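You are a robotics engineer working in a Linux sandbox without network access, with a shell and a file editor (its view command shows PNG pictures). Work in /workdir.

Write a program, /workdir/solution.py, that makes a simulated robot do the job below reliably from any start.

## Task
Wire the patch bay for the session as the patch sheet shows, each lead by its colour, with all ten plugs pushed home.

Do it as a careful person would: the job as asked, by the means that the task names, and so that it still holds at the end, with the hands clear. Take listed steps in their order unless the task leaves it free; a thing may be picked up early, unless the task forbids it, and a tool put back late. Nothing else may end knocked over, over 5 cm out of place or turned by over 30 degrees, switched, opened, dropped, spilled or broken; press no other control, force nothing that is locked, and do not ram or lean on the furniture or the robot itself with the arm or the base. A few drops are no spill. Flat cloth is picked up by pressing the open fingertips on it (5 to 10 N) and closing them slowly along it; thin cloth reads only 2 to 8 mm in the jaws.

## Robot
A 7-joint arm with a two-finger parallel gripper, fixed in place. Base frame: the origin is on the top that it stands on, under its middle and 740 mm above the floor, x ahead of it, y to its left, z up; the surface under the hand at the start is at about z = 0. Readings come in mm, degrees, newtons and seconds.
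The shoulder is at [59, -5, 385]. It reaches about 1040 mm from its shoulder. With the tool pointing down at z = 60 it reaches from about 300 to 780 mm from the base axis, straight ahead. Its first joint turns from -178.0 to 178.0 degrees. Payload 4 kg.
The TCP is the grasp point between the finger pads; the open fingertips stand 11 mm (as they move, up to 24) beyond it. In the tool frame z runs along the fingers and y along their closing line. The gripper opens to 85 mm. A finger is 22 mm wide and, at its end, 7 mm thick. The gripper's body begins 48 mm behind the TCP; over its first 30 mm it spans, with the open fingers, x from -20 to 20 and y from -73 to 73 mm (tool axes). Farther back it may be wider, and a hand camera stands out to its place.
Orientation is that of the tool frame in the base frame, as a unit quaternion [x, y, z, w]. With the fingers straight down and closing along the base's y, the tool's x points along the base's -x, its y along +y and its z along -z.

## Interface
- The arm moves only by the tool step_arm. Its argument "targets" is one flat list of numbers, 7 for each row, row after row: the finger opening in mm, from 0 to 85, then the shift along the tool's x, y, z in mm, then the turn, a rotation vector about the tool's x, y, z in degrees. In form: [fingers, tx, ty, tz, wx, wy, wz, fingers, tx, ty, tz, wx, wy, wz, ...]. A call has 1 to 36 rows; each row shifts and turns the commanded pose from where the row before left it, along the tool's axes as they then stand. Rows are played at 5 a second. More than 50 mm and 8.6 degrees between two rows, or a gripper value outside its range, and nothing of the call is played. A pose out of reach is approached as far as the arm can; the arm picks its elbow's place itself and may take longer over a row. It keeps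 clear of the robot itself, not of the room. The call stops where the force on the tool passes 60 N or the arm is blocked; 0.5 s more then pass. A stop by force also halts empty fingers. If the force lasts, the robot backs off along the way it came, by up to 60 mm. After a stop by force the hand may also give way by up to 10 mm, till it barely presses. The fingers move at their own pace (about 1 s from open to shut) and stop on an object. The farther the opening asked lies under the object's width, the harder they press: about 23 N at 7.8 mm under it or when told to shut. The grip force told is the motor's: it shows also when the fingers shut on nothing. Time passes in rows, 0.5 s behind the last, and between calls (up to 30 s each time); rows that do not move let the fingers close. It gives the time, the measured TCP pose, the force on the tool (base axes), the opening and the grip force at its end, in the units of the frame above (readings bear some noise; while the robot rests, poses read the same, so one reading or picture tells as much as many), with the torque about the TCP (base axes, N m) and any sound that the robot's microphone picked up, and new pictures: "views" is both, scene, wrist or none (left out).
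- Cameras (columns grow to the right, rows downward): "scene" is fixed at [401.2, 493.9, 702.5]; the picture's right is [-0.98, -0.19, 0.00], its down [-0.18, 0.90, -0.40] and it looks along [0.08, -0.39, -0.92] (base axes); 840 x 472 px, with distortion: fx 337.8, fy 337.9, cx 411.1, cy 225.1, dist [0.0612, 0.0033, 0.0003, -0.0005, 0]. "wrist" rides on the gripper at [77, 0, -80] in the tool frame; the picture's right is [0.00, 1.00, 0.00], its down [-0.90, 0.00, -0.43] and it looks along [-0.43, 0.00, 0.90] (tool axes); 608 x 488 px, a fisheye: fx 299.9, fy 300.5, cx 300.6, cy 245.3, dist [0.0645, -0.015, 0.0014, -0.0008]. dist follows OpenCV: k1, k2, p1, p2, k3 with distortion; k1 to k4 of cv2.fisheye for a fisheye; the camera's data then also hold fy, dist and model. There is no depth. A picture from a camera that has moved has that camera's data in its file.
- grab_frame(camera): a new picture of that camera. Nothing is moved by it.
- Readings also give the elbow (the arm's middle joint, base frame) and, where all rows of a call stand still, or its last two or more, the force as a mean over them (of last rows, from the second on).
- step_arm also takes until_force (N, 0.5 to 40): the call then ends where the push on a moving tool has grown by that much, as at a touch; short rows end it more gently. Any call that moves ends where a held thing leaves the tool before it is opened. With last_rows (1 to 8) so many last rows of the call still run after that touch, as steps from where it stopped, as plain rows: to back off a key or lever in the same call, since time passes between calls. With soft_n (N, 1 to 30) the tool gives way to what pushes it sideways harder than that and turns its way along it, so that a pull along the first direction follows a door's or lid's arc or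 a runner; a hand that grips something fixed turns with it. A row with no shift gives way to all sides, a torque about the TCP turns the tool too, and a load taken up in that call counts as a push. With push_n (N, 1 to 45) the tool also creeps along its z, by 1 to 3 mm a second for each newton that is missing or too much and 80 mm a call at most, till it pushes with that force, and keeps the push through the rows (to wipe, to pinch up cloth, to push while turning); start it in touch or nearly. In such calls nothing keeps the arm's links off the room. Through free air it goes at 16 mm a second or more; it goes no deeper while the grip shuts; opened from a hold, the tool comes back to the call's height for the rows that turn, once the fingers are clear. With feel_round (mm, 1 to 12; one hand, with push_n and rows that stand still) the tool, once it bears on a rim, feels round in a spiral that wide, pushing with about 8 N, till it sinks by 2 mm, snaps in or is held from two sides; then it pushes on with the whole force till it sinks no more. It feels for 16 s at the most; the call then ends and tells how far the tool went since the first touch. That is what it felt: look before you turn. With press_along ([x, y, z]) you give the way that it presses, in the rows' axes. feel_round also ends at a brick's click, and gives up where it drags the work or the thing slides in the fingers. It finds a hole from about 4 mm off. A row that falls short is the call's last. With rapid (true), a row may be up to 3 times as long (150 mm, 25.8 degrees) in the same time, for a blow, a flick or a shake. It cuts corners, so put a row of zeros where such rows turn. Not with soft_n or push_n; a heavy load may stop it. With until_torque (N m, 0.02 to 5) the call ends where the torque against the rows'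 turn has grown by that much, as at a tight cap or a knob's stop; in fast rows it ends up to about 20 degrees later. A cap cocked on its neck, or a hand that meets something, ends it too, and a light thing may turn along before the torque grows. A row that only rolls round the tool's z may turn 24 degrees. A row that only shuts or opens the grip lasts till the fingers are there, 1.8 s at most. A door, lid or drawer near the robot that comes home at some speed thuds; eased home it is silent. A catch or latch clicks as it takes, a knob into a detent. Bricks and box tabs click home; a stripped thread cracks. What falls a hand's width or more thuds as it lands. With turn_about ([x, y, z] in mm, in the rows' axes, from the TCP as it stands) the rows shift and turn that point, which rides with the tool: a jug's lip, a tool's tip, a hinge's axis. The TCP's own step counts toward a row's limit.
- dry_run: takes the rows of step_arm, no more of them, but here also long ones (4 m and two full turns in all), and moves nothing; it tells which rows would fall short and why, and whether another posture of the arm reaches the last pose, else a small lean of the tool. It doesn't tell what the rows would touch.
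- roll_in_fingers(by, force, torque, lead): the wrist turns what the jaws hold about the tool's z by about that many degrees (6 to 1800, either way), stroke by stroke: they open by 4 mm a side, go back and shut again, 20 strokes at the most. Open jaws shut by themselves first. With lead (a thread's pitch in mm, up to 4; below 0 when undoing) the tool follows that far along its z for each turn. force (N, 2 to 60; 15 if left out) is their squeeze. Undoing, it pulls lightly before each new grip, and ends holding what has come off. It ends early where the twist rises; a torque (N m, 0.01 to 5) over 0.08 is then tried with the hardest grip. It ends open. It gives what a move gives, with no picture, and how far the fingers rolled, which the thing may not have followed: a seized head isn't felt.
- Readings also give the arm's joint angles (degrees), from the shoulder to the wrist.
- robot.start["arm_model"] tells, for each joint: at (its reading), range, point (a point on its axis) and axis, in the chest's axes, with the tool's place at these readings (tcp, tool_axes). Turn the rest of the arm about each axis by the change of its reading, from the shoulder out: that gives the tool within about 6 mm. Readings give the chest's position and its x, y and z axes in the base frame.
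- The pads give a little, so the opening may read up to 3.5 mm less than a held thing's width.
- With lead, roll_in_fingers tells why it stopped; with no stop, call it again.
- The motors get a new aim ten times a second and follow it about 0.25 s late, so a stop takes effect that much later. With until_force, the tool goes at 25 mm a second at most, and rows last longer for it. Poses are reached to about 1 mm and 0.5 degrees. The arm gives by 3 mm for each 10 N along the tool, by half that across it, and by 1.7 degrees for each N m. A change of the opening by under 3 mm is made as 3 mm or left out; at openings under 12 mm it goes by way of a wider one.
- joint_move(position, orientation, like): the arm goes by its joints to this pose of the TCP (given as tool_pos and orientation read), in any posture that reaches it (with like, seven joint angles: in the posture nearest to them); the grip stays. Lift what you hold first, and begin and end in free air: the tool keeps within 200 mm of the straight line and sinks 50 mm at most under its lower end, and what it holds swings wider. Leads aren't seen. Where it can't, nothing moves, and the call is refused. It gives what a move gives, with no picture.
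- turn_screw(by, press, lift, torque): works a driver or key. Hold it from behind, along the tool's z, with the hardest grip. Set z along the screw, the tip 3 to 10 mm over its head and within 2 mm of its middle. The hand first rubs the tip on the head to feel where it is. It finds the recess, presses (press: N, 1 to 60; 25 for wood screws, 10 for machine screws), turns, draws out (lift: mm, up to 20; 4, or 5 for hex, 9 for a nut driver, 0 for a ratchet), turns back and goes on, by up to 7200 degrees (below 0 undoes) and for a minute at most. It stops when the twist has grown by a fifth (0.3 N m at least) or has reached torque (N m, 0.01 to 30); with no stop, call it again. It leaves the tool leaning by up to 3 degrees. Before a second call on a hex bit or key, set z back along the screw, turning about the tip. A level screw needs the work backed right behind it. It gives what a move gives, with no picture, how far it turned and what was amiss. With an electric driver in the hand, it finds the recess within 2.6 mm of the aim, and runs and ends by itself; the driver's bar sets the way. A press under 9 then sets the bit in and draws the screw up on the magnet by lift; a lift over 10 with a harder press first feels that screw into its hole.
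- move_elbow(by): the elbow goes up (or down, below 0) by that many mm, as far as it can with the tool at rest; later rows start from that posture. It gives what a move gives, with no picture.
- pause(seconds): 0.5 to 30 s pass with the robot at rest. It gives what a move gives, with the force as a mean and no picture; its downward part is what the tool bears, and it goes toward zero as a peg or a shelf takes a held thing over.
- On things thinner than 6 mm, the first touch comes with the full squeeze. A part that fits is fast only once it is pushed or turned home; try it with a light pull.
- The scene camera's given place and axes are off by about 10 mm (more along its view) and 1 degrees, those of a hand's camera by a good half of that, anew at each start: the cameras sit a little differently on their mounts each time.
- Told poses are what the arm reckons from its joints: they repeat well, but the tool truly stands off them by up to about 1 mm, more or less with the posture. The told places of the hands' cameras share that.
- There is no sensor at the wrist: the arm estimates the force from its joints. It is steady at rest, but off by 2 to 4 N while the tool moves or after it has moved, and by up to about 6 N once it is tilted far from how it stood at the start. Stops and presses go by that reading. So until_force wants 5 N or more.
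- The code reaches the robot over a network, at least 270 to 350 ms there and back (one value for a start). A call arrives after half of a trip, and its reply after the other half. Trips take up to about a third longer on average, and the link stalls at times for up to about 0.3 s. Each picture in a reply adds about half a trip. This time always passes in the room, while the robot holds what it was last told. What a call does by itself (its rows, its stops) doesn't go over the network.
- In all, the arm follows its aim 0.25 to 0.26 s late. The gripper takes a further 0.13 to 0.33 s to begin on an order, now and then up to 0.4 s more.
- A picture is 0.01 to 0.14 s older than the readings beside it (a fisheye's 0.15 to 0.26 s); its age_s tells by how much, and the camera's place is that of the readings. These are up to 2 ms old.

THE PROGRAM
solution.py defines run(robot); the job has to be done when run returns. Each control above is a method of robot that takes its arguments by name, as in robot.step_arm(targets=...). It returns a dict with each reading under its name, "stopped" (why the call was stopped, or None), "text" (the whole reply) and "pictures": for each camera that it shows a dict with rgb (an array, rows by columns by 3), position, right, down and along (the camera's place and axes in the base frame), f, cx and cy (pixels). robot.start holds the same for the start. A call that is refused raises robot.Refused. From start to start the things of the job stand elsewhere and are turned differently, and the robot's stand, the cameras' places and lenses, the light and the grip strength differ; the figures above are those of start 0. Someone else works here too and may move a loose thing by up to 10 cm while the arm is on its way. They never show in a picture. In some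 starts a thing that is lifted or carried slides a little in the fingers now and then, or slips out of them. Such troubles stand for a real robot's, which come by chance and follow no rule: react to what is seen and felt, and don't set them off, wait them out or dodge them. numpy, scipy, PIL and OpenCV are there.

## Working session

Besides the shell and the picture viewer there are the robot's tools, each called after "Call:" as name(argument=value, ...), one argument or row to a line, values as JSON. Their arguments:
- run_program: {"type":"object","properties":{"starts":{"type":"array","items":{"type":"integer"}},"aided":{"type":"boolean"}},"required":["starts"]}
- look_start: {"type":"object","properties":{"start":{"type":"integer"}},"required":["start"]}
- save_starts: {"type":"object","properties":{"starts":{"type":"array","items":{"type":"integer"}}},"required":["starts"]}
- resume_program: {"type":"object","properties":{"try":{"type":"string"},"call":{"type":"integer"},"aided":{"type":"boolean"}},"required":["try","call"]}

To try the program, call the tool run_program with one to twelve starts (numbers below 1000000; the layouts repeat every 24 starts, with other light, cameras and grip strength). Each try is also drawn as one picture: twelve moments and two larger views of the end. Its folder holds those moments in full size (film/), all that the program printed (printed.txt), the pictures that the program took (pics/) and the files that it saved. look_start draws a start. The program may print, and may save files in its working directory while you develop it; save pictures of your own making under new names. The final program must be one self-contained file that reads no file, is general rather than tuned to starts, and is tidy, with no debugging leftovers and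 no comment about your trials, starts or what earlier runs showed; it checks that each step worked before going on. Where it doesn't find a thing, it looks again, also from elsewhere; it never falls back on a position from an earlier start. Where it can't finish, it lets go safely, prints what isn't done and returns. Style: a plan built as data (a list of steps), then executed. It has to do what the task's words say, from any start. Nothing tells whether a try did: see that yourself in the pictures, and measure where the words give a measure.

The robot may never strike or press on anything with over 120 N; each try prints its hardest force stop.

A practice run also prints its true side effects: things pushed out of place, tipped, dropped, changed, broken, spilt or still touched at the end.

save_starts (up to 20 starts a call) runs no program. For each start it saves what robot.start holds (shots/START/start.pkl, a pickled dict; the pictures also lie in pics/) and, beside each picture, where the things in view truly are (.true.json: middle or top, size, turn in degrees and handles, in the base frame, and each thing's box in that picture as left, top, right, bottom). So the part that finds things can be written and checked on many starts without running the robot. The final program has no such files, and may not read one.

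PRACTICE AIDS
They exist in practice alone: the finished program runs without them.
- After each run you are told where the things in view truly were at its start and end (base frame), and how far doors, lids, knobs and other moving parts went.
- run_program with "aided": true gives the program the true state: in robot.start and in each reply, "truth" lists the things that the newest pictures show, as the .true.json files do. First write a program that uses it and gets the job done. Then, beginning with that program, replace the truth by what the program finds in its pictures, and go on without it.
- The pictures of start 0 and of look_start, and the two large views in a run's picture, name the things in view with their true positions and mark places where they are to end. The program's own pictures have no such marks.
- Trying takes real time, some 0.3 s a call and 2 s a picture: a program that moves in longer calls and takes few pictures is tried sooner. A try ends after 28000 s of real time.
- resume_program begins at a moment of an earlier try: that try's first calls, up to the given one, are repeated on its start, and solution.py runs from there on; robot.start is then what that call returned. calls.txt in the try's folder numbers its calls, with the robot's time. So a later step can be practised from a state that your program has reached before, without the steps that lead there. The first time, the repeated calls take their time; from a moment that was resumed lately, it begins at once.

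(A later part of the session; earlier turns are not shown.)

View /workdir/v/a.png

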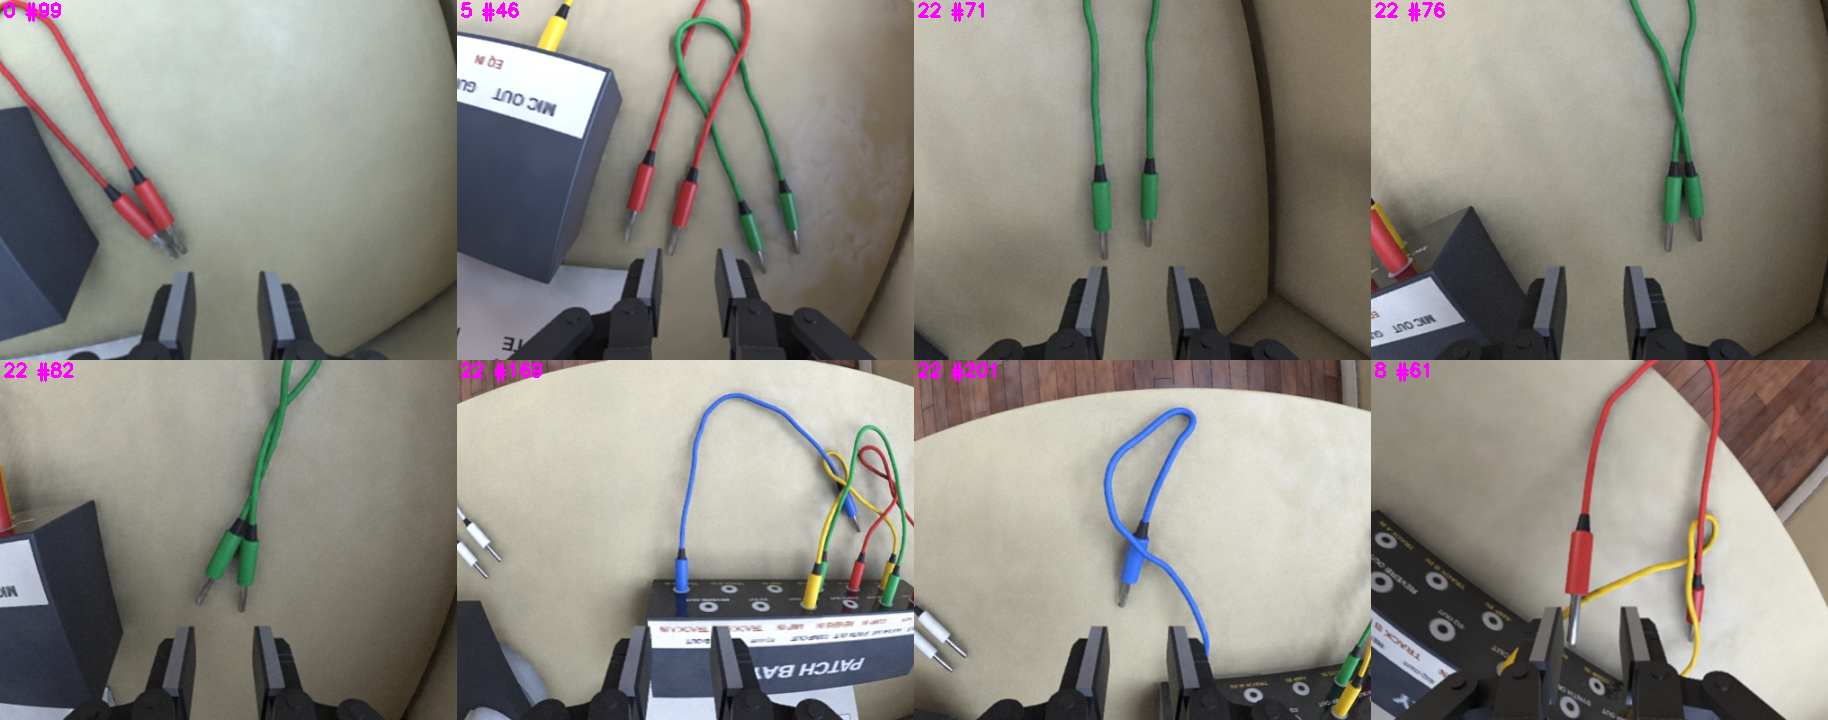

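```bash
cd /workdir && wc -l src/* && cat src/a_head.py src/e_arm.py src/f_grasp.py
```

```text
  184 src/a_head.py
  270 src/b_shot.py
   30 src/c_sheet.py
  152 src/d_plug.py
  143 src/e_arm.py
  114 src/f_grasp.py
  474 src/g_job.py
   67 src/h_run.py
   20 src/x1.py
   34 src/x2.py
   15 src/x3.py
   12 src/x4.py
   37 src/x_base.py
   38 src/x_log.py
 1590 total
"""Wire a patch bay as its patch sheet shows.

The hand camera is calibrated on the bay's sockets, and the wiring is read from the
sheet's diagram. Then each plug is found, gripped by its barrel, and twisted into its
socket till it snaps home. Lengths are in mm, angles in degrees, forces in newtons.
"""
import contextlib
import functools
import itertools
from collections import namedtuple

import cv2
import numpy as np
from scipy.optimize import least_squares
from scipy.spatial.transform import Rotation

X, Y, Z = np.eye(3)

# The bay's frame: origin under the middle of its face, x into it, y to the left, z up.
BAY_DEPTH, BAY_LENGTH, BAY_HEIGHT = 120.0, 380.0, 92.0
SOCKET_STEP = 56.0
SOCKETS = {(row, i): np.array([0.0, first - SOCKET_STEP * i, height])
           for row, first, height in (("out", 154.0, 71.0), ("in", 126.0, 32.0))
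           for i in range(6)}
RING_RADII = (3.7, 9.7)
STRIP_EDGES, STRIP_HEIGHT = (1.6, 36.7), 93.3

# The sheet's frame is like the bay's. Its diagram has a dot for each socket.
SHEET_DOTS = {(row, i): np.array([back, first - 60.9 * i, height])
              for row, back, first, height in (("out", 45.2, 167.0, 210.9), ("in", 24.5, 136.6, 174.9))
              for i in range(6)}
DOT_TINTS = {"red": (0.1, -0.9, -0.9), "yellow": (0.25, 0.05, -0.9), "blue": (-1.0, -0.6, 0.05),
             "green": (-0.9, -0.15, -0.7), "white": (0.2, 0.2, 0.2), None: (-1.0, -1.0, -1.0)}

# A plug along its axis, from the middle of its barrel.
BOOT_END, BARREL_END, PIN_END = -31.0, 19.0, 49.0
BARREL_RADIUS, PIN_RADIUS, CABLE_RADIUS = 7.0, 3.2, 2.5
PIN_LENGTH = PIN_END - BARREL_END
COLOURS = ("red", "yellow", "blue", "green", "white")
HUES = {"red": (0.86, 0.13), "yellow": (0.11, -0.8),    # log(R / G), log(B / G)
        "blue": (-0.52, 0.72), "green": (-0.77, -0.33)}

# The hand's frame: origin where a plug's axis lies between the pads, x away from the
# camera (where a held plug points), y along the closing line, z towards the wrist.
GRIP_BEYOND_TCP = 17.4
TOOL_IN_HAND = np.diag([-1.0, 1.0, -1.0])
SHOULDER = np.array([60.0, 0.0, 385.0])
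UPPER_ARM, FOREARM, HAND_LENGTH = 420.8, 314.3, 327.0
WRIST_REACH = (275.0, 726.0)
OPEN, SHUT = 26.0, 0.0
TRAVEL_HEIGHT, HOVER = 125.0, 105.0
TWIST = 6.0
PUSH_AHEAD = 15.0                            # aiming so far ahead of a plug pushes with about 16 N
GIVE = np.array([0.0, 0.04, -0.21])          # what offsets the arm's give, for each newton of push
GIVE_TURN = np.array([0.0, -0.09, -0.02])


class Trouble(Exception):
    """A step did not work out."""


# ---------------------------------------------------------------- geometry

class Pose(namedtuple("Pose", "p R")):
    """A frame: its origin and, as columns, its axes."""

    def out(self, points):
        return np.asarray(points, float) @ self.R.T + self.p

    def into(self, points):
        return (np.asarray(points, float) - self.p) @ self.R

    def then(self, shift=(0, 0, 0), R=np.eye(3)):
        return Pose(self.out(shift), self.R @ R)

    def inverse(self):
        return Pose(-self.p @ self.R, self.R.T)

    def seen_from(self, frame):
        return frame.inverse().then(*self)

    def at_height(self, z):
        return Pose(np.array([self.p[0], self.p[1], z]), self.R)

    @property
    def yaw(self):
        return bearing(self.R[:, 0])


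def norm(v):
    return np.linalg.norm(v, axis=-1)


def unit(v):
    return v / np.maximum(norm(v), 1e-9)[..., None]


def bearing(v):
    return float(np.degrees(np.arctan2(v[1], v[0])))


def wrap(angle):
    return (angle + 180.0) % 360.0 - 180.0


def turn(vector):
    return Rotation.from_rotvec(vector, degrees=True).as_matrix()


def turn_of(R):
    return Rotation.from_matrix(R).as_rotvec(degrees=True)


def attitude(yaw=0.0, pitch=0.0, roll=0.0):
    """Axes turned by yaw, then rolled about their x, then leant back by pitch."""
    return Rotation.from_euler("ZXY", [yaw, roll, -pitch], degrees=True).as_matrix()


def flat_pose(x, y, yaw, z=0.0):
    return Pose(np.array([x, y, z], float), attitude(yaw))


def lean(up):
    """The least turn that takes z to up."""
    axis = np.cross(Z, up)
    return turn(unit(axis) * np.degrees(np.arctan2(norm(axis), up[2])))


def corners(low, high):
    return np.array(list(itertools.product(*zip(low, high))), float)


class Box(namedtuple("Box", "pose low high")):
    def distance(self, points):
        q = self.pose.into(points)
        beyond = np.maximum(np.asarray(self.low) - q, q - np.asarray(self.high))
        return norm(np.maximum(beyond, 0)) + np.minimum(beyond.max(-1), 0)


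def bay_box(bay):
    return Box(bay, (0, -BAY_LENGTH / 2, 0), (BAY_DEPTH, BAY_LENGTH / 2, BAY_HEIGHT))


def plug_box(plug, margin=0.0):
    r = BARREL_RADIUS + margin
    return Box(plug, (BOOT_END - margin, -r, -r), (BARREL_END + margin, r, r))


def seat(bay, socket, depth=PIN_LENGTH):
    """The pose of a plug whose tip is that deep in a socket."""
    return bay.then(SOCKETS[socket] + (depth - PIN_END) * X)


def sheet_boxes(sheet):
    """The leaning sheet and its stand, as steps."""
    return [Box(sheet, (-82 + 19 * k, -214, 0), (125, 214, 34 * (k + 1))) for k in range(8)]


BASE = flat_pose(0, 0, 0)
WELL_HELD = flat_pose(5, 0, 0)    # a plug in the hand
ROBOT_BOXES = [Box(BASE, (-80, -120, 62), (124, 238, 104)),    # mounting plate
               Box(BASE, (-98, -60, 0), (98, 60, 70)),         # pedestal
               Box(BASE, (-70, -98, 0), (70, 98, 70)),
               Box(BASE, (10, -50, 100), (110, 50, 440)),      # the arm's column
               Box(BASE, (-80, 145, 100), (0, 225, 1000))]     # mast


@functools.lru_cache(None)
def hand_balls(opening):
    """Centres (hand frame) and radii of balls that fill the hand."""
    h = opening / 2
    tip = -7.0 + 13.4 * (max(opening - 8, 0) / 77) ** 2.2
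    quarter = [(10, h + 1, tip + 1, 1), (10, h + 6, tip + 1, 1), (6, h + 7, tip + 15, 6),
               (6, h + 9, tip + 30, 7), (7, h + 17, tip + 42, 7), (7, h + 25, tip + 51, 8),
               (12, h + 7, tip + 45, 8), (4, h / 2 + 41, tip / 2 + 68, 10), (5, 57, 85, 10),
               (0, 22, 85, 20)]
    balls = [(sx * x, sy * y, z, r) for x, y, z, r in quarter for sx in (-1, 1) for sy in (-1, 1)]
    balls += [(0, 0, 45, 12), (0, 0, 122, 41), (0, 0, 180, 48), (0, 0, 250, 48), (0, 0, 327, 55),
              (-84, 0, 110, 24), (45, 12, 100, 20), (45, -12, 100, 20),
              (-60, 28, 155, 26), (-60, -28, 155, 26)]
    balls = np.array(balls, float)
    return balls[:, :3], balls[:, 3]


# ---------------------------------------------------------------- the arm

def wrist_of(hand):
    """From the shoulder to the wrist."""
    return hand.p + HAND_LENGTH * hand.R[:, 2] - SHOULDER


def in_reach(hand, spare=0.0):
    """Whether the arm, with its elbow up, can take the hand there."""
    wrist = wrist_of(hand)
    far = norm(wrist)
    if not WRIST_REACH[0] + spare <= far <= WRIST_REACH[1] - spare:
        return False
    along = (UPPER_ARM ** 2 + far ** 2 - FOREARM ** 2) / (2 * far)
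    across = unit(Z - wrist * wrist[2] / far ** 2)
    elbow = along * unit(wrist) + np.sqrt(UPPER_ARM ** 2 - along ** 2) * across
    return unit(elbow - wrist) @ hand.R[:, 2] > np.cos(np.radians(110))


def leant_into_reach(hand, spare=0.0):
    """The pose itself, or with the hand leant as little as brings it into reach."""
    wrist = wrist_of(hand)
    axis = unit(np.cross(Z, wrist)) * (1 if norm(wrist) < np.mean(WRIST_REACH) else -1)
    for angle in np.arange(0, 60, 0.5):
        leant = Pose(hand.p, turn(axis * angle) @ hand.R)
        if in_reach(leant, spare):
            return leant
    return hand


def winding(hand):
    """About where the last joint stands for this pose; it can't pass 180 degrees."""
    yaw = bearing(lean(hand.R[:, 2]).T @ hand.R[:, 0])
    return wrap(yaw - bearing(wrist_of(hand)) + 180)


def sweep(start, end, step, wound=None):
    """Poses along a straight line, turning the way that the last joint allows."""
    first, last = winding(start), winding(end)
    if wound is not None:
        first = wound + wrap(first - wound)
    spin = last - first + wrap(bearing(wrist_of(end)) - bearing(wrist_of(start)))
    yaw = bearing(lean(start.R[:, 2]).T @ start.R[:, 0])
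    tilt = np.degrees(norm(end.R[:, 2] - start.R[:, 2]))
    count = int(max(norm(end.p - start.p) / step, np.hypot(spin, tilt) / 7.5)) + 1
    between = [Pose(start.p + t * (end.p - start.p),
                    lean(unit(start.R[:, 2] + t * (end.R[:, 2] - start.R[:, 2])))
                    @ attitude(yaw + t * spin)) for t in np.arange(1, count) / count]
    return [leant_into_reach(pose) for pose in between] + [end]


def clearance(hands, boxes, opening=OPEN):
    """The least gap between the hand, at any of these poses, and the boxes."""
    centres, radii = hand_balls(opening)
    points = np.array([hand.out(centres) for hand in hands])
    return min(float((box.distance(points) - radii).min()) for box in boxes)


class Arm:
    """Moves the hand through poses, and keeps the newest readings."""

    def __init__(self, robot):
        self.robot = robot
        self.mount = np.zeros(6)
        self.opening = float(np.clip(robot.start["width"], 0, 85))
        self.sounds = ""
        self.read(robot.start)
        self.aim = self.hand

    def read(self, reply):
        tool = Rotation.from_quat(reply["orientation"]).as_matrix()
        self.hand = Pose(reply["tool_pos"] + GRIP_BEYOND_TCP * tool[:, 2], tool @ TOOL_IN_HAND)
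        self.force = np.array(reply.get("mean force", reply["wrist_force"]), float)
        self.width = reply["width"]
        self.joints = reply["joint angles"]
        self.sounds += " " + str(reply.get("heard", ""))
        self.picture = reply["pictures"].get("wrist")
        if reply.get("stopped"):
            self.aim = self.hand

    def rows_to(self, poses):
        rows, at = [], self.aim
        for pose in poses:
            shift, spin = pose.p - at.p, turn_of(at.R.T @ pose.R)
            parts = int(max(norm(shift) / 49, norm(spin) / 8.4)) + 1
            for k in range(parts):
                axes = at.R @ turn(spin * k / parts) @ TOOL_IN_HAND
                rows.append([self.opening, *(shift @ axes / parts), *(TOOL_IN_HAND @ spin / parts)])
            at = pose
        return rows

    def move(self, poses=(), opening=None, look=False, touching=False, guard=None):
        """Go through the poses, one to a row, and come to rest. False if it was stopped."""
        if opening is not None:
            self.opening = opening
        rows = self.rows_to(poses) + [[self.opening] + [0] * 6] * 2
        self.aim = poses[-1] if len(poses) else self.aim
        options = {"until_force": guard} if guard else {}
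        for first in range(0, len(rows), 36):
            reply = self.robot.step_arm(
                targets=[float(v) for row in rows[first:first + 36] for v in row],
                views="wrist" if look and first + 36 >= len(rows) else "none", **options)
            self.read(reply)
            if reply["stopped"]:
                return False
        if touching:
            return True
        # In free air the hand rests where the robot aims, which keeps our reckoning true.
        shift, spin = self.hand.p - self.aim.p, turn_of(self.hand.R @ self.aim.R.T)
        trust = 1.0 if norm(shift) > 1.6 or norm(spin) > 0.8 else 0.25
        self.aim = Pose(self.aim.p + trust * shift, turn(trust * spin) @ self.aim.R)
        return norm(shift) < 12 and norm(spin) < 4

    def grip(self):
        self.opening = SHUT
        self.read(self.robot.step_arm(targets=[SHUT, 0, 0, 0, 0, 0, 0] * 2, views="none"))

    def route(self, stops, step=45.0):
        """Poses from the present aim through the stops."""
        stops = [leant_into_reach(stop) for stop in stops]
        wound = self.joints[6] + self.joints[4] * np.cos(np.radians(self.joints[5]))
        poses = sweep(self.aim, stops[0], step, wound)
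        for start, end in zip(stops, stops[1:]):
            poses += sweep(start, end, step)
        return poses

    def line(self, end, step):
        """Poses along a short straight line."""
        count = int(norm(end.p - self.aim.p) / step) + 1
        spin = turn_of(end.R @ self.aim.R.T)
        return [Pose(self.aim.p + t * (end.p - self.aim.p), turn(t * spin) @ self.aim.R)
                for t in np.arange(1, count + 1) / count]

    def shot(self):
        """What the hand's camera sees now."""
        picture = self.picture or self.robot.grab_frame(camera="wrist")["pictures"]["wrist"]
        self.picture = None
        return Shot(picture, self.mount, self.hand, self.width)

    def scene_shot(self):
        return Shot(self.robot.grab_frame(camera="scene")["pictures"]["scene"])


# ---------------------------------------------------------------- grasps

# Where a lead can be pinched. Only a firm grip on the barrel will do for plugging in.
Spot = namedtuple("Spot", "pose width firm cost")
Grasp = namedtuple("Grasp", "hand cost spot opening held")    # held: the plug in the hand's frame
Rake = namedtuple("Rake", "hand cost stroke plug")       # plug: where it comes to lie

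LEANS = [(cost, attitude(skew, 0, roll), attitude(0, pitch)) for cost, skew, pitch, roll in sorted(
    (abs(skew) + max(pitch, -3 * pitch) + 1.5 * abs(roll), skew, pitch, roll)
    for skew in (0, -15, 15) for pitch in range(-30, 41, 5) for roll in range(-27, 28, 3))]


def over_table(hand, width, gap=0.3):
    """The pose moved along the fingers till their tips are a gap over the table."""
    tips = hand.out(corners((-11, -width / 2 - 7, -7), (11, width / 2 + 7, -7)))
    return hand.then((0, 0, (gap - tips[:, 2].min()) / hand.R[2, 2]))


def holding(plug, held, roll=0.0):
    """The pose of the hand that puts a held plug at a pose."""
    return plug.then(R=attitude(roll=roll)).then(*held.inverse())


def approachable(hand, boxes, opening):
    """Whether the hand can come down to a pose along its fingers."""
    way = [hand.then(up * Z) for up in (0, 15, 35, 65, HOVER)]
    return (in_reach(hand) and in_reach(way[3]) and clearance(way, boxes, opening) > 4
            and abs(winding(hand)) < 170)


def barrel_spot(plug):
    return Spot(holding(plug, WELL_HELD), 2 * BARREL_RADIUS, True, 0)


def spots_on(plug, cable):
    barrel = barrel_spot(plug)
    return [barrel, barrel._replace(firm=False, cost=50),
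            Spot(plug.then(10 * X), barrel.width, False, 90),
            Spot(plug.then(37 * X), 2 * PIN_RADIUS, False, 110),
            *(Spot(pose, 2 * CABLE_RADIUS, False, 130 + 6 * k) for k, pose in enumerate(cable[2::2]))]


def grasp_at(plug, spot, opening, boxes):
    """The most upright grasp at a spot that is deep enough, in reach and clear of the boxes."""
    least = 2.2 if spot.width > 2 * CABLE_RADIUS else 0.8
    for cost, turned, pitched in LEANS:
        aligned = spot.pose.then(R=turned)
        hand = over_table(aligned.then(R=pitched), spot.width)
        depths = 7 + hand.into(aligned.out(np.outer([0] if spot.firm else [-8, 8], X)))[:, 2]
        leans_over_tip = pitched[0, 2] > 0.1
        if (depths.max() >= least and not (spot.firm and leans_over_tip)
                and approachable(hand, boxes, opening)):
            if depths.min() < 4.5:    # a shallow grasp needs the fingertips right on the table
                hand = over_table(hand, spot.width, -0.8)
            held = aligned.then(*plug.seen_from(spot.pose)).seen_from(hand)
            return Grasp(hand, cost + spot.cost, spot, opening, held)
    return None


def firm_grasp(plug, boxes):
    return grasp_at(plug, barrel_spot(plug), OPEN, boxes)


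def rakes_at(plug, side, boxes, area):
    """Strokes of the shut fingers that bring a plug sideways to where a firm grasp gets at it."""
    way, rolls = [], range(-30, 56, 5)
    for far in range(0, 140, 15):
        moved = plug.then(side * far * Y)
        hands = ((roll, over_table(moved.then(R=attitude(roll=-side * roll)).then(-side * 19 * Y), SHUT, 1.5))
                 for roll in sorted(rolls, key=abs))
        roll, hand = next((pair for pair in hands if approachable(pair[1], boxes, SHUT)), (0, None))
        if hand is None or area.distance(moved.p) > max(area.distance(plug.p), 0):
            return
        way, rolls = way + [hand], range(roll - 10, roll + 11, 5)
        left = moved.then(-side * 12 * Y)
        grasp = far >= 30 and firm_grasp(left, boxes)
        if grasp:
            yield Rake(way[0], 75 + grasp.cost + 0.1 * abs(far - 60), way[1:], left)


def roll_for(bay, socket, held, seated):
    """The least roll about a held plug that is in reach and clear of seated plugs, and its gap."""
    boxes = [plug_box(seat(bay, s)) for s in seated if s != socket] + ROBOT_BOXES

    def gap(roll):
        if not in_reach(holding(seat(bay, socket, -5), held, roll)):
            return -50.0
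        hands = [holding(seat(bay, socket), held, roll + twist) for twist in (-TWIST, TWIST)]
        return min(clearance(hands, boxes, 19), 1.0)

    roll = max(span(36, 3), key=lambda roll: gap(roll) - 0.01 * abs(roll))
    return roll, gap(roll)


def best_move(plug, cable, boxes, area, penalty):
    """The best grasp or rake for a lying plug. penalty rates the strips where the fingers land."""
    moves = []

    def may_win(cost):
        return all(cost < move.cost for move in moves)

    for spot, (play, cost) in itertools.product(spots_on(plug, cable), ((12, 0), (6, 10))):
        opening = max(spot.width + play, 13)
        strip = np.linspace(spot.width / 2 + 2.5, opening / 2 + 8, 6)
        cost += penalty(spot.pose, np.r_[-strip, strip])
        grasp = may_win(cost + spot.cost) and grasp_at(plug, spot, opening, boxes)
        if grasp:
            moves.append(grasp._replace(cost=grasp.cost + cost))
    if may_win(80):
        moves += [rake._replace(cost=rake.cost + penalty(Pose(rake.hand.out(-7 * Z), plug.R), span(7, 2)))
                  for side in (-1, 1) for rake in rakes_at(plug, side, boxes, area)]
    return min(moves, key=lambda move: move.cost, default=None)
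```

```bash
cd /workdir && cat src/g_job.py
```

```text
# ---------------------------------------------------------------- the job

class Job:
    """The steps of the job, and what is known so far."""

    def __init__(self, robot):
        self.arm = Arm(robot)
        self.bay = self.sheet = self.wiring = None
        self.seated = {}        # socket: colour of the plug in it
        self.home = set()       # sockets whose plug went home
        self.lying = {}         # colour: poses of its loose plugs, as seen last
        self.overlaps = set()   # pairs of colours of which the first lies on the second
        self.misses = []        # places where a grasp came to nothing
        self.regripped = set()  # sockets whose plug had to be gripped anew
        self.held = None        # pose of a held plug in the hand

    # ---- getting about

    def free_sockets(self):
        return [s for s in SOCKETS if s not in self.seated]

    def obstacles(self, but=None):
        boxes = list(ROBOT_BOXES)
        if self.bay is not None:
            boxes += [plug_box(seat(self.bay, s), 1) for s in self.seated if s != but]
            boxes += [bay_box(self.bay)]
            boxes += ([Box(self.bay, (200, -350, 0), (500, 350, 270))] if self.sheet is None
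                      else sheet_boxes(self.sheet))
        return boxes

    def bay_view(self, x, y, z, yaw=0, pitch=0):
        return self.bay.then((x, y, z), attitude(yaw, pitch))

    def travel(self, goal, look=True):
        """Take the hand up, across and down to a pose, as low as is clear."""
        arm, boxes = self.arm, self.obstacles()
        goal = leant_into_reach(goal)
        wanted = min(12.0, clearance([arm.aim], boxes) - 1, max(clearance([goal], boxes) - 1, 2))
        for height in (TRAVEL_HEIGHT, 160, 220, 300, 350):
            stops = [pose.at_height(height) for pose in (arm.aim, goal) if pose.p[2] < height] + [goal]
            if clearance(arm.route(stops, 12.0), boxes) >= wanted:
                return arm.move(arm.route(stops), SHUT if self.held else OPEN, look)
        dbg("no way to", goal.p.round())
        return False

    def rise(self):
        """Draw the hand back along its fingers, out of the leads."""
        arm = self.arm
        up = np.clip(TRAVEL_HEIGHT - arm.aim.p[2], 0, HOVER)
        return arm.move(arm.route([arm.aim.then(t * up * Z) for t in (0.1, 0.25, 1)], 25))

    def descend(self, hand, opening):
        """Come down to a pose along the fingers, feeling the way: how far short it ends."""
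        arm = self.arm
        if not arm.move(arm.route([hand.then(up * Z) for up in (80, 22)], 30), opening):
            raise Trouble("the way down is blocked")
        arm.move(arm.line(hand, 5), guard=9)
        return hand.into(arm.hand.p)[2]

    def release(self, opening):
        self.arm.move(opening=opening, touching=True)
        self.held = None
        self.rise()

    # ---- the bay and the sheet

    def find_bay(self):
        """Find the bay roughly, and make sure of it from above."""
        arm = self.arm
        for lookout in [arm.aim] + [flat_pose(450, y, yaw, 380) for y in (-250, 200) for yaw in (-60, 30)]:
            if lookout is not arm.aim and not self.travel(lookout):
                continue
            guesses = bay_guesses(arm.shot())[:1] + bay_guesses(arm.scene_shot())[:1]
            for _, self.bay in sorted(guesses, key=lambda guess: -guess[0]):
                seen = self.travel(self.bay_view(20, -20, 320)) and bay_guesses(arm.shot())
                dbg("bay", [round(g[0], 2) for g in guesses], seen and round(seen[0][0], 2))
                if seen and seen[0][0] > 0.55:
                    self.bay = seen[0][1]
                    return
        raise Trouble("the patch bay was not found")

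    def calibrate(self):
        """Fit the bay's pose and the camera's mount to the sockets, seen from several sides."""
        arm, free, sightings = self.arm, self.free_sockets(), []
        bay, mount = self.bay, arm.mount
        for view in ((-80, 0, 170, 0, 25), (-100, 70, 130, -50, 15), (-60, -14, 112, 0, 0),
                     (-100, -100, 130, 50, 15), (-120, -30, 150, 0, 30), (-110, 30, 140, -30, 20),
                     (-110, -70, 140, 30, 20), (-70, 40, 120, 0, 10)):
            if not self.travel(bay.then(view[:3], attitude(*view[3:]))):
                continue
            shot = arm.shot()
            shot.remount(mount)
            rings = find_rings(shot, bay)
            named = near_rings(rings, bay, free, 20) if sightings else name_rings(rings, bay, free)
            if len(named) >= (3 if sightings else 8):
                sightings.append(sighting(shot, named))
                bay, mount, misfit = fit_bay(sightings, bay, mount)
                dbg("cal", len(named), round(misfit, 2), mount.round(1))
                if len(sightings) >= 4 and misfit < 1:
                    self.bay, arm.mount = bay, mount
                    return
        self.find_bay()
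        raise Trouble("the bay's sockets were not made out")

    def check_bay(self, shot):
        """Set the bay's pose right by a picture from before it. False if it has gone far."""
        bay = bay_by_strip(shot, self.bay)
        if bay is None:
            dbg("no strip", tag="nostrip")
            self.find_bay()
            return False
        rings = near_rings(find_rings(shot, bay), bay, self.free_sockets(), 20)
        if len(rings) > 1:
            bay = bay.then(np.median([bay.into(rings[s]) - SOCKETS[s] for s in rings], 0) * Y)
        dbg("  bay", self.bay.into(bay.p)[:2].round(1), round(wrap(bay.yaw - self.bay.yaw), 1), len(rings), tag="high")
        moved, self.bay = norm(bay.p - self.bay.p), bay
        return moved < 10

    def read_sheet(self):
        for view in ((170, 0, 340, 0, 35), (170, 130, 340, 10, 35), (170, -130, 340, -10, 35),
                     (260, 0, 380, 0, 35), (80, 0, 380, 0, 45)):
            reading = self.travel(self.bay_view(*view)) and read_sheet(self.arm.shot(), self.bay)
            dbg("sheet", bool(reading), tag="sheet")
            if reading:
                self.sheet, self.wiring = reading
                return
        raise Trouble("the patch sheet could not be read")

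    # ---- finding a loose plug

    def table_view(self):
        return TableView(self.arm.shot(), self.obstacles())

    def survey(self):
        """Note where the leads lie, on both sides of the bay."""
        for place in ((20, 260, 260), (20, -320, 260), (-70, 300, 240), (100, -300, 280), (-60, 0, 290)):
            if len(self.lying) < len(COLOURS) and self.travel(self.bay_view(*place)):
                view = self.table_view()
                seen = {colour: view.plugs(colour)[:2] for colour in COLOURS}
                self.overlaps |= view.overlaps(seen)
                self.lying.update({colour: plugs for colour, plugs in seen.items()
                                   if len(plugs) > len(self.lying.get(colour, []))})
                dbg("survey", {c: [where(p) for p in v] for c, v in seen.items() if v}, self.overlaps, tag="survey")

    def sightings_of(self, colour):
        """This colour's loose plugs, with the view of them: as remembered, then from lookouts."""
        known = self.lying.get(colour, [])
        yield known, None
        places = [self.bay.into(plug.p) for plug in known[:1]]
        places += [SOCKETS[s] - 110 * X for s, c in self.seated.items() if c == colour]
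        views = [(x + 40, y + aside, 220) for aside in (0, -110, 110) for x, y, _ in places]
        views += [(x, y, 290, yaw) for x, yaw in ((-60, 0), (90, 0), (-130, 50), (-130, -50))
                  for y in (-340, 0, 300)]
        for lookout in views:
            if self.travel(self.bay_view(*lookout)):
                view = self.table_view()
                yield view.plugs(colour), view

    def choose(self, colour, plugs, view):
        """The best grasp or rake on any of the plugs, and the plug that it is for."""
        def penalty(pose, strips):
            misses = sum(norm((pose.p - place)[:2]) < 9 for place in self.misses)
            return 45 * misses + (600 * view.covered(pose, span(12, 2), strips) if view else 0)

        boxes, area = self.obstacles(), Box(self.bay, (-160, -380, -1000), (200, 380, 1000))
        choices = [(best_move(plug, view.cable(colour, plug) if view else [], boxes, area, penalty), plug)
                   for plug in plugs[:2]]
        dbg("  choose", [(where(p), m and (round(m.cost), kind(m))) for m, p in choices], tag=view and "look")
        return min((choice for choice in choices if choice[0]), default=(None, None),
                   key=lambda choice: choice[0].cost + 0.4 * abs(self.bay.into(choice[1].p)[1]))

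    def aim_at_plug(self, colour):
        """Bring the hand over a loose plug of this colour: the grasp or rake, and the plug."""
        for plugs, view in self.sightings_of(colour):
            move, plug = self.choose(colour, plugs, view)
            for last in (False, False, True):
                if not move or not self.travel(move.hand.then(HOVER * Z)):
                    break
                close = self.table_view()
                plugs = close.plugs(colour, expected=plugs if view else ())
                if not plugs:
                    dbg("  not seen from close", tag="look")
                    break
                self.lying[colour], view, planned = plugs[:2], close, move.hand
                move, plug = self.choose(colour, plugs, view)
                if move and (last or norm(move.hand.p - planned.p) < 25
                             and norm(turn_of(move.hand.R.T @ planned.R)) < 25):
                    if not last or self.travel(move.hand.then(HOVER * Z), look=False):
                        return move, plug
        raise Trouble(f"no loose {colour} plug was found within reach")

    # ---- picking it up

    def take(self, colour):
        """Get a firm grip on a loose plug; one that lies badly is first brought elsewhere."""
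        for round_ in range(6):
            move, plug = self.aim_at_plug(colour)
            if isinstance(move, Rake):
                self.rake(move)
                self.lying[colour] = [move.plug]
                continue
            short = self.pick_up(move)
            if move.spot.firm and short < 2 + round_:
                self.misses.pop()
                self.lying[colour] = [other for other in self.lying[colour] if other is not plug]
                return
            self.set_down(colour)
        raise Trouble(f"no {colour} plug could be gripped firmly")

    def rake(self, rake):
        self.misses.append(rake.hand.out(-7 * Z))
        if self.descend(rake.hand, SHUT) < 5:
            self.arm.move(rake.stroke, guard=12)
        dbg("  raked", rake.stroke[-1].into(self.arm.hand.p).round(1))
        self.rise()

    def pick_up(self, grasp):
        """Grip and lift: how far short of the table the fingers had landed."""
        arm, spot = self.arm, grasp.spot
        self.misses.append(spot.pose.p)
        landing = max(grasp.hand, over_table(grasp.hand, grasp.opening, 0), key=lambda hand: hand.p[2])
        short = self.descend(landing, grasp.opening)
        if short > 8:
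            raise Trouble("the fingers landed on something beside the plug")
        if short < 1.5 and norm(landing.p - grasp.hand.p) > 0.4:
            arm.move(opening=max(spot.width + 3, 13), touching=True)
            arm.move([grasp.hand], touching=True)
        arm.grip()
        self.held = Pose(arm.hand.into(grasp.hand.out(grasp.held.p)), grasp.held.R)
        self.held.p[1] = grasp.held.p[1]
        dbg("  grip", kind(grasp), "short", round(short, 1), "w", arm.width, self.held.p.round(1), tag="grip")
        if not -2.5 < arm.width - spot.width < (1.2 if spot.firm else 3):
            self.release(grasp.opening)
            raise Trouble("the fingers did not close on the plug alone")
        if not self.rise() or arm.width < 2:
            raise Trouble("the plug could not be lifted")
        return short

    # ---- carrying it, and laying it down

    def carry(self, goal, look=True):
        """Take the held plug round the bay's corner to a pose before its face."""
        arm = self.arm
        x, y, z = self.bay.into(arm.aim.p)
        stops = [arm.aim.at_height(TRAVEL_HEIGHT)] if z < TRAVEL_HEIGHT - 5 else []
        if x > -110 and abs(y - self.bay.into(goal.p)[1]) > 30:
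            stops.append(Pose(self.bay.out((-130, y, TRAVEL_HEIGHT)), arm.aim.R))
        moved = arm.move(arm.route(stops + [goal], 30), look=look)
        if not moved or arm.width < 2:
            raise Trouble("the plug was lost or caught on the way")

    def parking(self, colour):
        """Where the held plug can be laid down to be gripped well: its pose and the hand's."""
        now, boxes = self.arm.hand.then(*self.held), self.obstacles()
        tethers = [seat(self.bay, s).p for s, c in self.seated.items() if c == colour]
        leads = [Box(plug, (-240, -7, -50), (PIN_END, 7, 50)) for plug in sum(self.lying.values(), [])]
        for lead in set(self.seated.values()):
            ys = [SOCKETS[s][1] for s, c in self.seated.items() if c == lead]
            leads += [Box(self.bay, (-240, min(ys) - 7, -50), (0, max(ys) + 7, 50))] * len(ys)

        def bother(plug):
            points = plug.out(np.outer((-80, -40, 0, 40), X))
            overhang = -280 - self.bay.into(plug.out(-230 * X))[0]
            return (sum(90 * ramp(lead.distance(points).min(), 60, 10) for lead in leads)
                    + sum(max(norm(plug.p - tether) - 130, 0) for tether in tethers)
                    + 0.5 * max(overhang, 0)
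                    + 0.2 * norm(plug.p - now.p) + 0.4 * abs(wrap(plug.yaw - now.yaw)))

        places = [self.bay.then(*flat_pose(x, y, yaw, BARREL_RADIUS))
                  for x in (-70, -95, -120, -150) for y in span(360, 20) for yaw in span(75, 25)]
        least, best = np.inf, None
        for plug in itertools.takewhile(lambda plug: bother(plug) < least, sorted(places, key=bother)):
            level = holding(plug, self.held)
            hand = leant_into_reach(level, 8)
            hand = max(hand.then(Z), over_table(hand, OPEN, 1.5), key=lambda pose: pose.p[2])
            grasp = (norm(turn_of(hand.R.T @ level.R)) < 20 and clearance([hand], boxes) > 10
                     and firm_grasp(plug, boxes))
            if grasp and grasp.cost < 25 and bother(plug) + 2 * grasp.cost < least:
                least, best = bother(plug) + 2 * grasp.cost, (plug, hand)
        if best is None:
            raise Trouble("there is no room to lay the plug down")
        return best

    def set_down(self, colour):
        plug, hand = self.parking(colour)
        dbg("  park", where(plug))
        self.carry(hand.then(HOVER * Z), look=False)
        self.descend(hand, SHUT)
        self.release(self.arm.width + 10)
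        self.lying[colour] = [plug]

    def recover(self, colour):
        """After a mishap: lay down what the hand still holds, and get clear."""
        arm = self.arm
        if self.held and arm.width > 2:
            with contextlib.suppress(Trouble):
                self.set_down(colour)
        if self.held:
            self.lying[colour] = [flat_pose(*arm.hand.p[:2], arm.hand.yaw, BARREL_RADIUS)]
            if arm.width > 2:
                arm.move(arm.line(leant_into_reach(arm.aim.at_height(15)), 5), guard=9)
            self.release(arm.width + 10)
        self.rise()

    # ---- plugging it in

    def check_grip(self, shot, colour, socket):
        """Allow for how the plug has moved in the fingers; it is gripped anew if that is too much."""
        slip = measure_slip(shot, colour, self.held)
        dbg("  slip", slip if slip is None else slip.round(1))
        if slip is None and socket in self.regripped:
            return
        if slip is not None:
            self.held = slipped(self.held, *slip)
            room = clearance([holding(seat(self.bay, socket), self.held)], [bay_box(self.bay)])
            if abs(slip[0]) < 9 and abs(slip[1]) < 14 and room > -2:
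                return
        self.regripped.add(socket)
        raise Trouble("the plug sits badly in the fingers")

    def insert(self, colour, socket):
        arm = self.arm
        for _ in range(3):
            self.carry(self.bay_view(-75, SOCKETS[socket][1], 150))
            if self.check_bay(arm.shot()):
                break
        else:
            raise Trouble("the bay is not where it was")
        plugging = Plugging(self, colour, socket, self.held)
        way = [plugging.hand_at(-30).at_height(TRAVEL_HEIGHT), plugging.hand_at(-25)]
        if not arm.move(arm.route(way, 15), look=True) or arm.width < 2:
            raise Trouble("the plug was lost or caught before its socket")
        shot = arm.shot()
        hole = find_hole(shot, self.bay, socket)
        dbg("  hole", hole if hole is None else hole[1:].round(1), "roll", plugging.roll, tag="standoff")
        if hole is not None:
            self.bay = self.bay.then(hole * Y)
        self.check_grip(shot, colour, socket)
        plugging.enter()
        plugging.push()

    def press_home(self, colour, socket, gap):
        """Grip a plug that stands out of its socket anew, and push it on."""
        arm = self.arm
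        plugging = Plugging(self, colour, socket, WELL_HELD)
        hand = holding(seat(self.bay, socket, PIN_LENGTH - gap), WELL_HELD, plugging.roll)
        if not self.travel(hand.then(HOVER * Z), look=False) or self.descend(hand, 21) > 3:
            raise Trouble("the fingers did not get round the plug")
        plugging.rest = arm.force
        arm.grip()
        if abs(arm.width - 2 * BARREL_RADIUS) > 2:
            self.release(21)
            raise Trouble("the fingers did not close on the plug")
        self.held = WELL_HELD
        plugging.push()

    def inspect(self, colour, socket):
        """How far the plug in a socket stands out from its seat, seen from above."""
        for aside in (0, -35, 35):
            if not self.travel(self.bay_view(-20, SOCKETS[socket][1] + aside, 190)):
                raise Trouble("the hand did not get over the socket")
            shot = self.arm.shot()
            self.bay = bay_by_strip(shot, self.bay) or self.bay
            gap = TableView(shot, self.obstacles(but=socket)).standing_out(colour, seat(self.bay, socket))
            dbg("  gap", gap, tag="inspect")
            if gap is not None:
                if list(self.seated.values()).count(colour) == 1:
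                    loose = TableView(shot, self.obstacles()).plugs(colour)[:1]
                    self.lying[colour] = loose or self.lying.get(colour, [])
                return gap
        del self.seated[socket]
        self.home.discard(socket)
        raise Trouble("the plug is not in its socket")

    def connect(self, colour, socket):
        """See to it that a plug of this colour is home in the socket."""
        dbg("=====", colour, socket)
        if socket not in self.seated:
            self.take(colour)
            self.insert(colour, socket)
        for last in (False, False, True):
            gap = self.inspect(colour, socket)
            if gap < 4 and socket in self.home:
                return
            if not last:
                self.press_home(colour, socket, gap)
        raise Trouble("the plug did not go home")

    def withdraw(self):
        if not self.travel(self.bay_view(-20, 0, 250), look=False):
            raise Trouble("the hand did not get clear")


class Plugging:
    """The way of a held plug into its socket. Depths are those of the plug's tip."""

    def __init__(self, job, colour, socket, held):
        self.job, self.arm, self.colour, self.socket = job, job.arm, colour, socket
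        self.roll, _ = roll_for(job.bay, socket, held, job.seated)
        self.offset = np.zeros(3)
        self.rest = job.arm.force

    def hand_at(self, depth, push=0.0, twist=0.0):
        plug = seat(self.job.bay, self.socket, depth)
        return holding(plug.then(self.offset + push * GIVE, turn(push * GIVE_TURN)),
                       self.job.held, self.roll + twist)

    def rocked(self, hand, angles):
        """The hand's pose, turned about the socket's mouth."""
        mouth = self.job.bay.then(SOCKETS[self.socket])
        return mouth.then(R=turn(angles)).then(*hand.seen_from(mouth))

    def tip(self):
        tip = self.arm.hand.out(self.job.held.out(PIN_END * X))
        return self.job.bay.into(tip) - SOCKETS[self.socket]

    def force(self):
        return (self.arm.force - self.rest) @ self.job.bay.R

    def back_out(self, why):
        self.arm.move(self.arm.line(self.hand_at(-30), 6))
        self.job.seated.pop(self.socket, None)
        raise Trouble(why)

    def enter(self):
        """Set the tip into the hole, trying round about if it meets the rim."""
        arm = self.arm
        self.rest = arm.force
        for side, up in ((0, 0), (0, -2.5), (0, 2.5), (2.5, 0), (-2.5, 0), (0, -5), (0, 5)):
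            back = arm.line(self.hand_at(-7), 8)
            self.offset = np.array([0, side, up], float)
            ahead = [self.hand_at(depth, np.clip(depth / 2, 0, 3)) for depth in range(-6, 11, 2)]
            if not arm.move(back + ahead, touching=True):
                break
            dbg("    enter", self.tip().round(1), self.force().round(1))
            if self.tip()[0] > 5.7:
                self.offset = self.tip() * (0, 1, 1)
                return
        self.back_out("the plug did not find its socket")

    def stroke(self, start, end, rock):
        """Push on from one aimed depth to another, twisting, and rocking by so many degrees."""
        poses = []
        count = 16 if rock else 8 if end - start > 10 else 4
        for k, depth in enumerate(np.linspace(start, end, count + 1)[1:], 1):
            push = np.interp(depth, (10, 18, 30, 44), (3, 6, 11, 16))
            hand = self.hand_at(depth, push, TWIST * np.sin(k * np.pi / 2))
            poses.append(self.rocked(hand, rock * np.sin(k * np.pi / 4) * (Y if k <= 8 else Z / 2)))
        return self.arm.move(poses, touching=True)

    def push(self):
        """Work the plug in till it snaps home or won't go on, and let it go there."""
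        arm, job = self.arm, self.job
        arm.sounds, stalls = "", 0
        aimed = depth = self.tip()[0]
        for _ in range(10):
            moved = self.stroke(aimed, depth + PUSH_AHEAD, 2.5 * stalls)
            aimed, gained, depth = depth + PUSH_AHEAD, self.tip()[0] - depth, self.tip()[0]
            force = self.force()
            dbg("    push", self.tip().round(1), force.round(1), stalls, arm.sounds.split())
            stalls += gained < 2
            if not moved or "snap" in arm.sounds or stalls > 2 or depth > PIN_LENGTH + 9:
                break
            self.offset += 0.15 * (force - np.clip(force, -2, 2)) * (0, 1, 1)
        at_stop = self.socket in job.seated and stalls > 2 and depth > PIN_LENGTH
        if "snap" in arm.sounds or at_stop:
            job.home.add(self.socket)
        elif depth < 20 and arm.width > 2:
            self.back_out("the plug jammed in its socket")
        job.seated[self.socket] = self.colour
        arm.move(arm.line(self.hand_at(depth), 4), touching=True)
        job.release(21)
```

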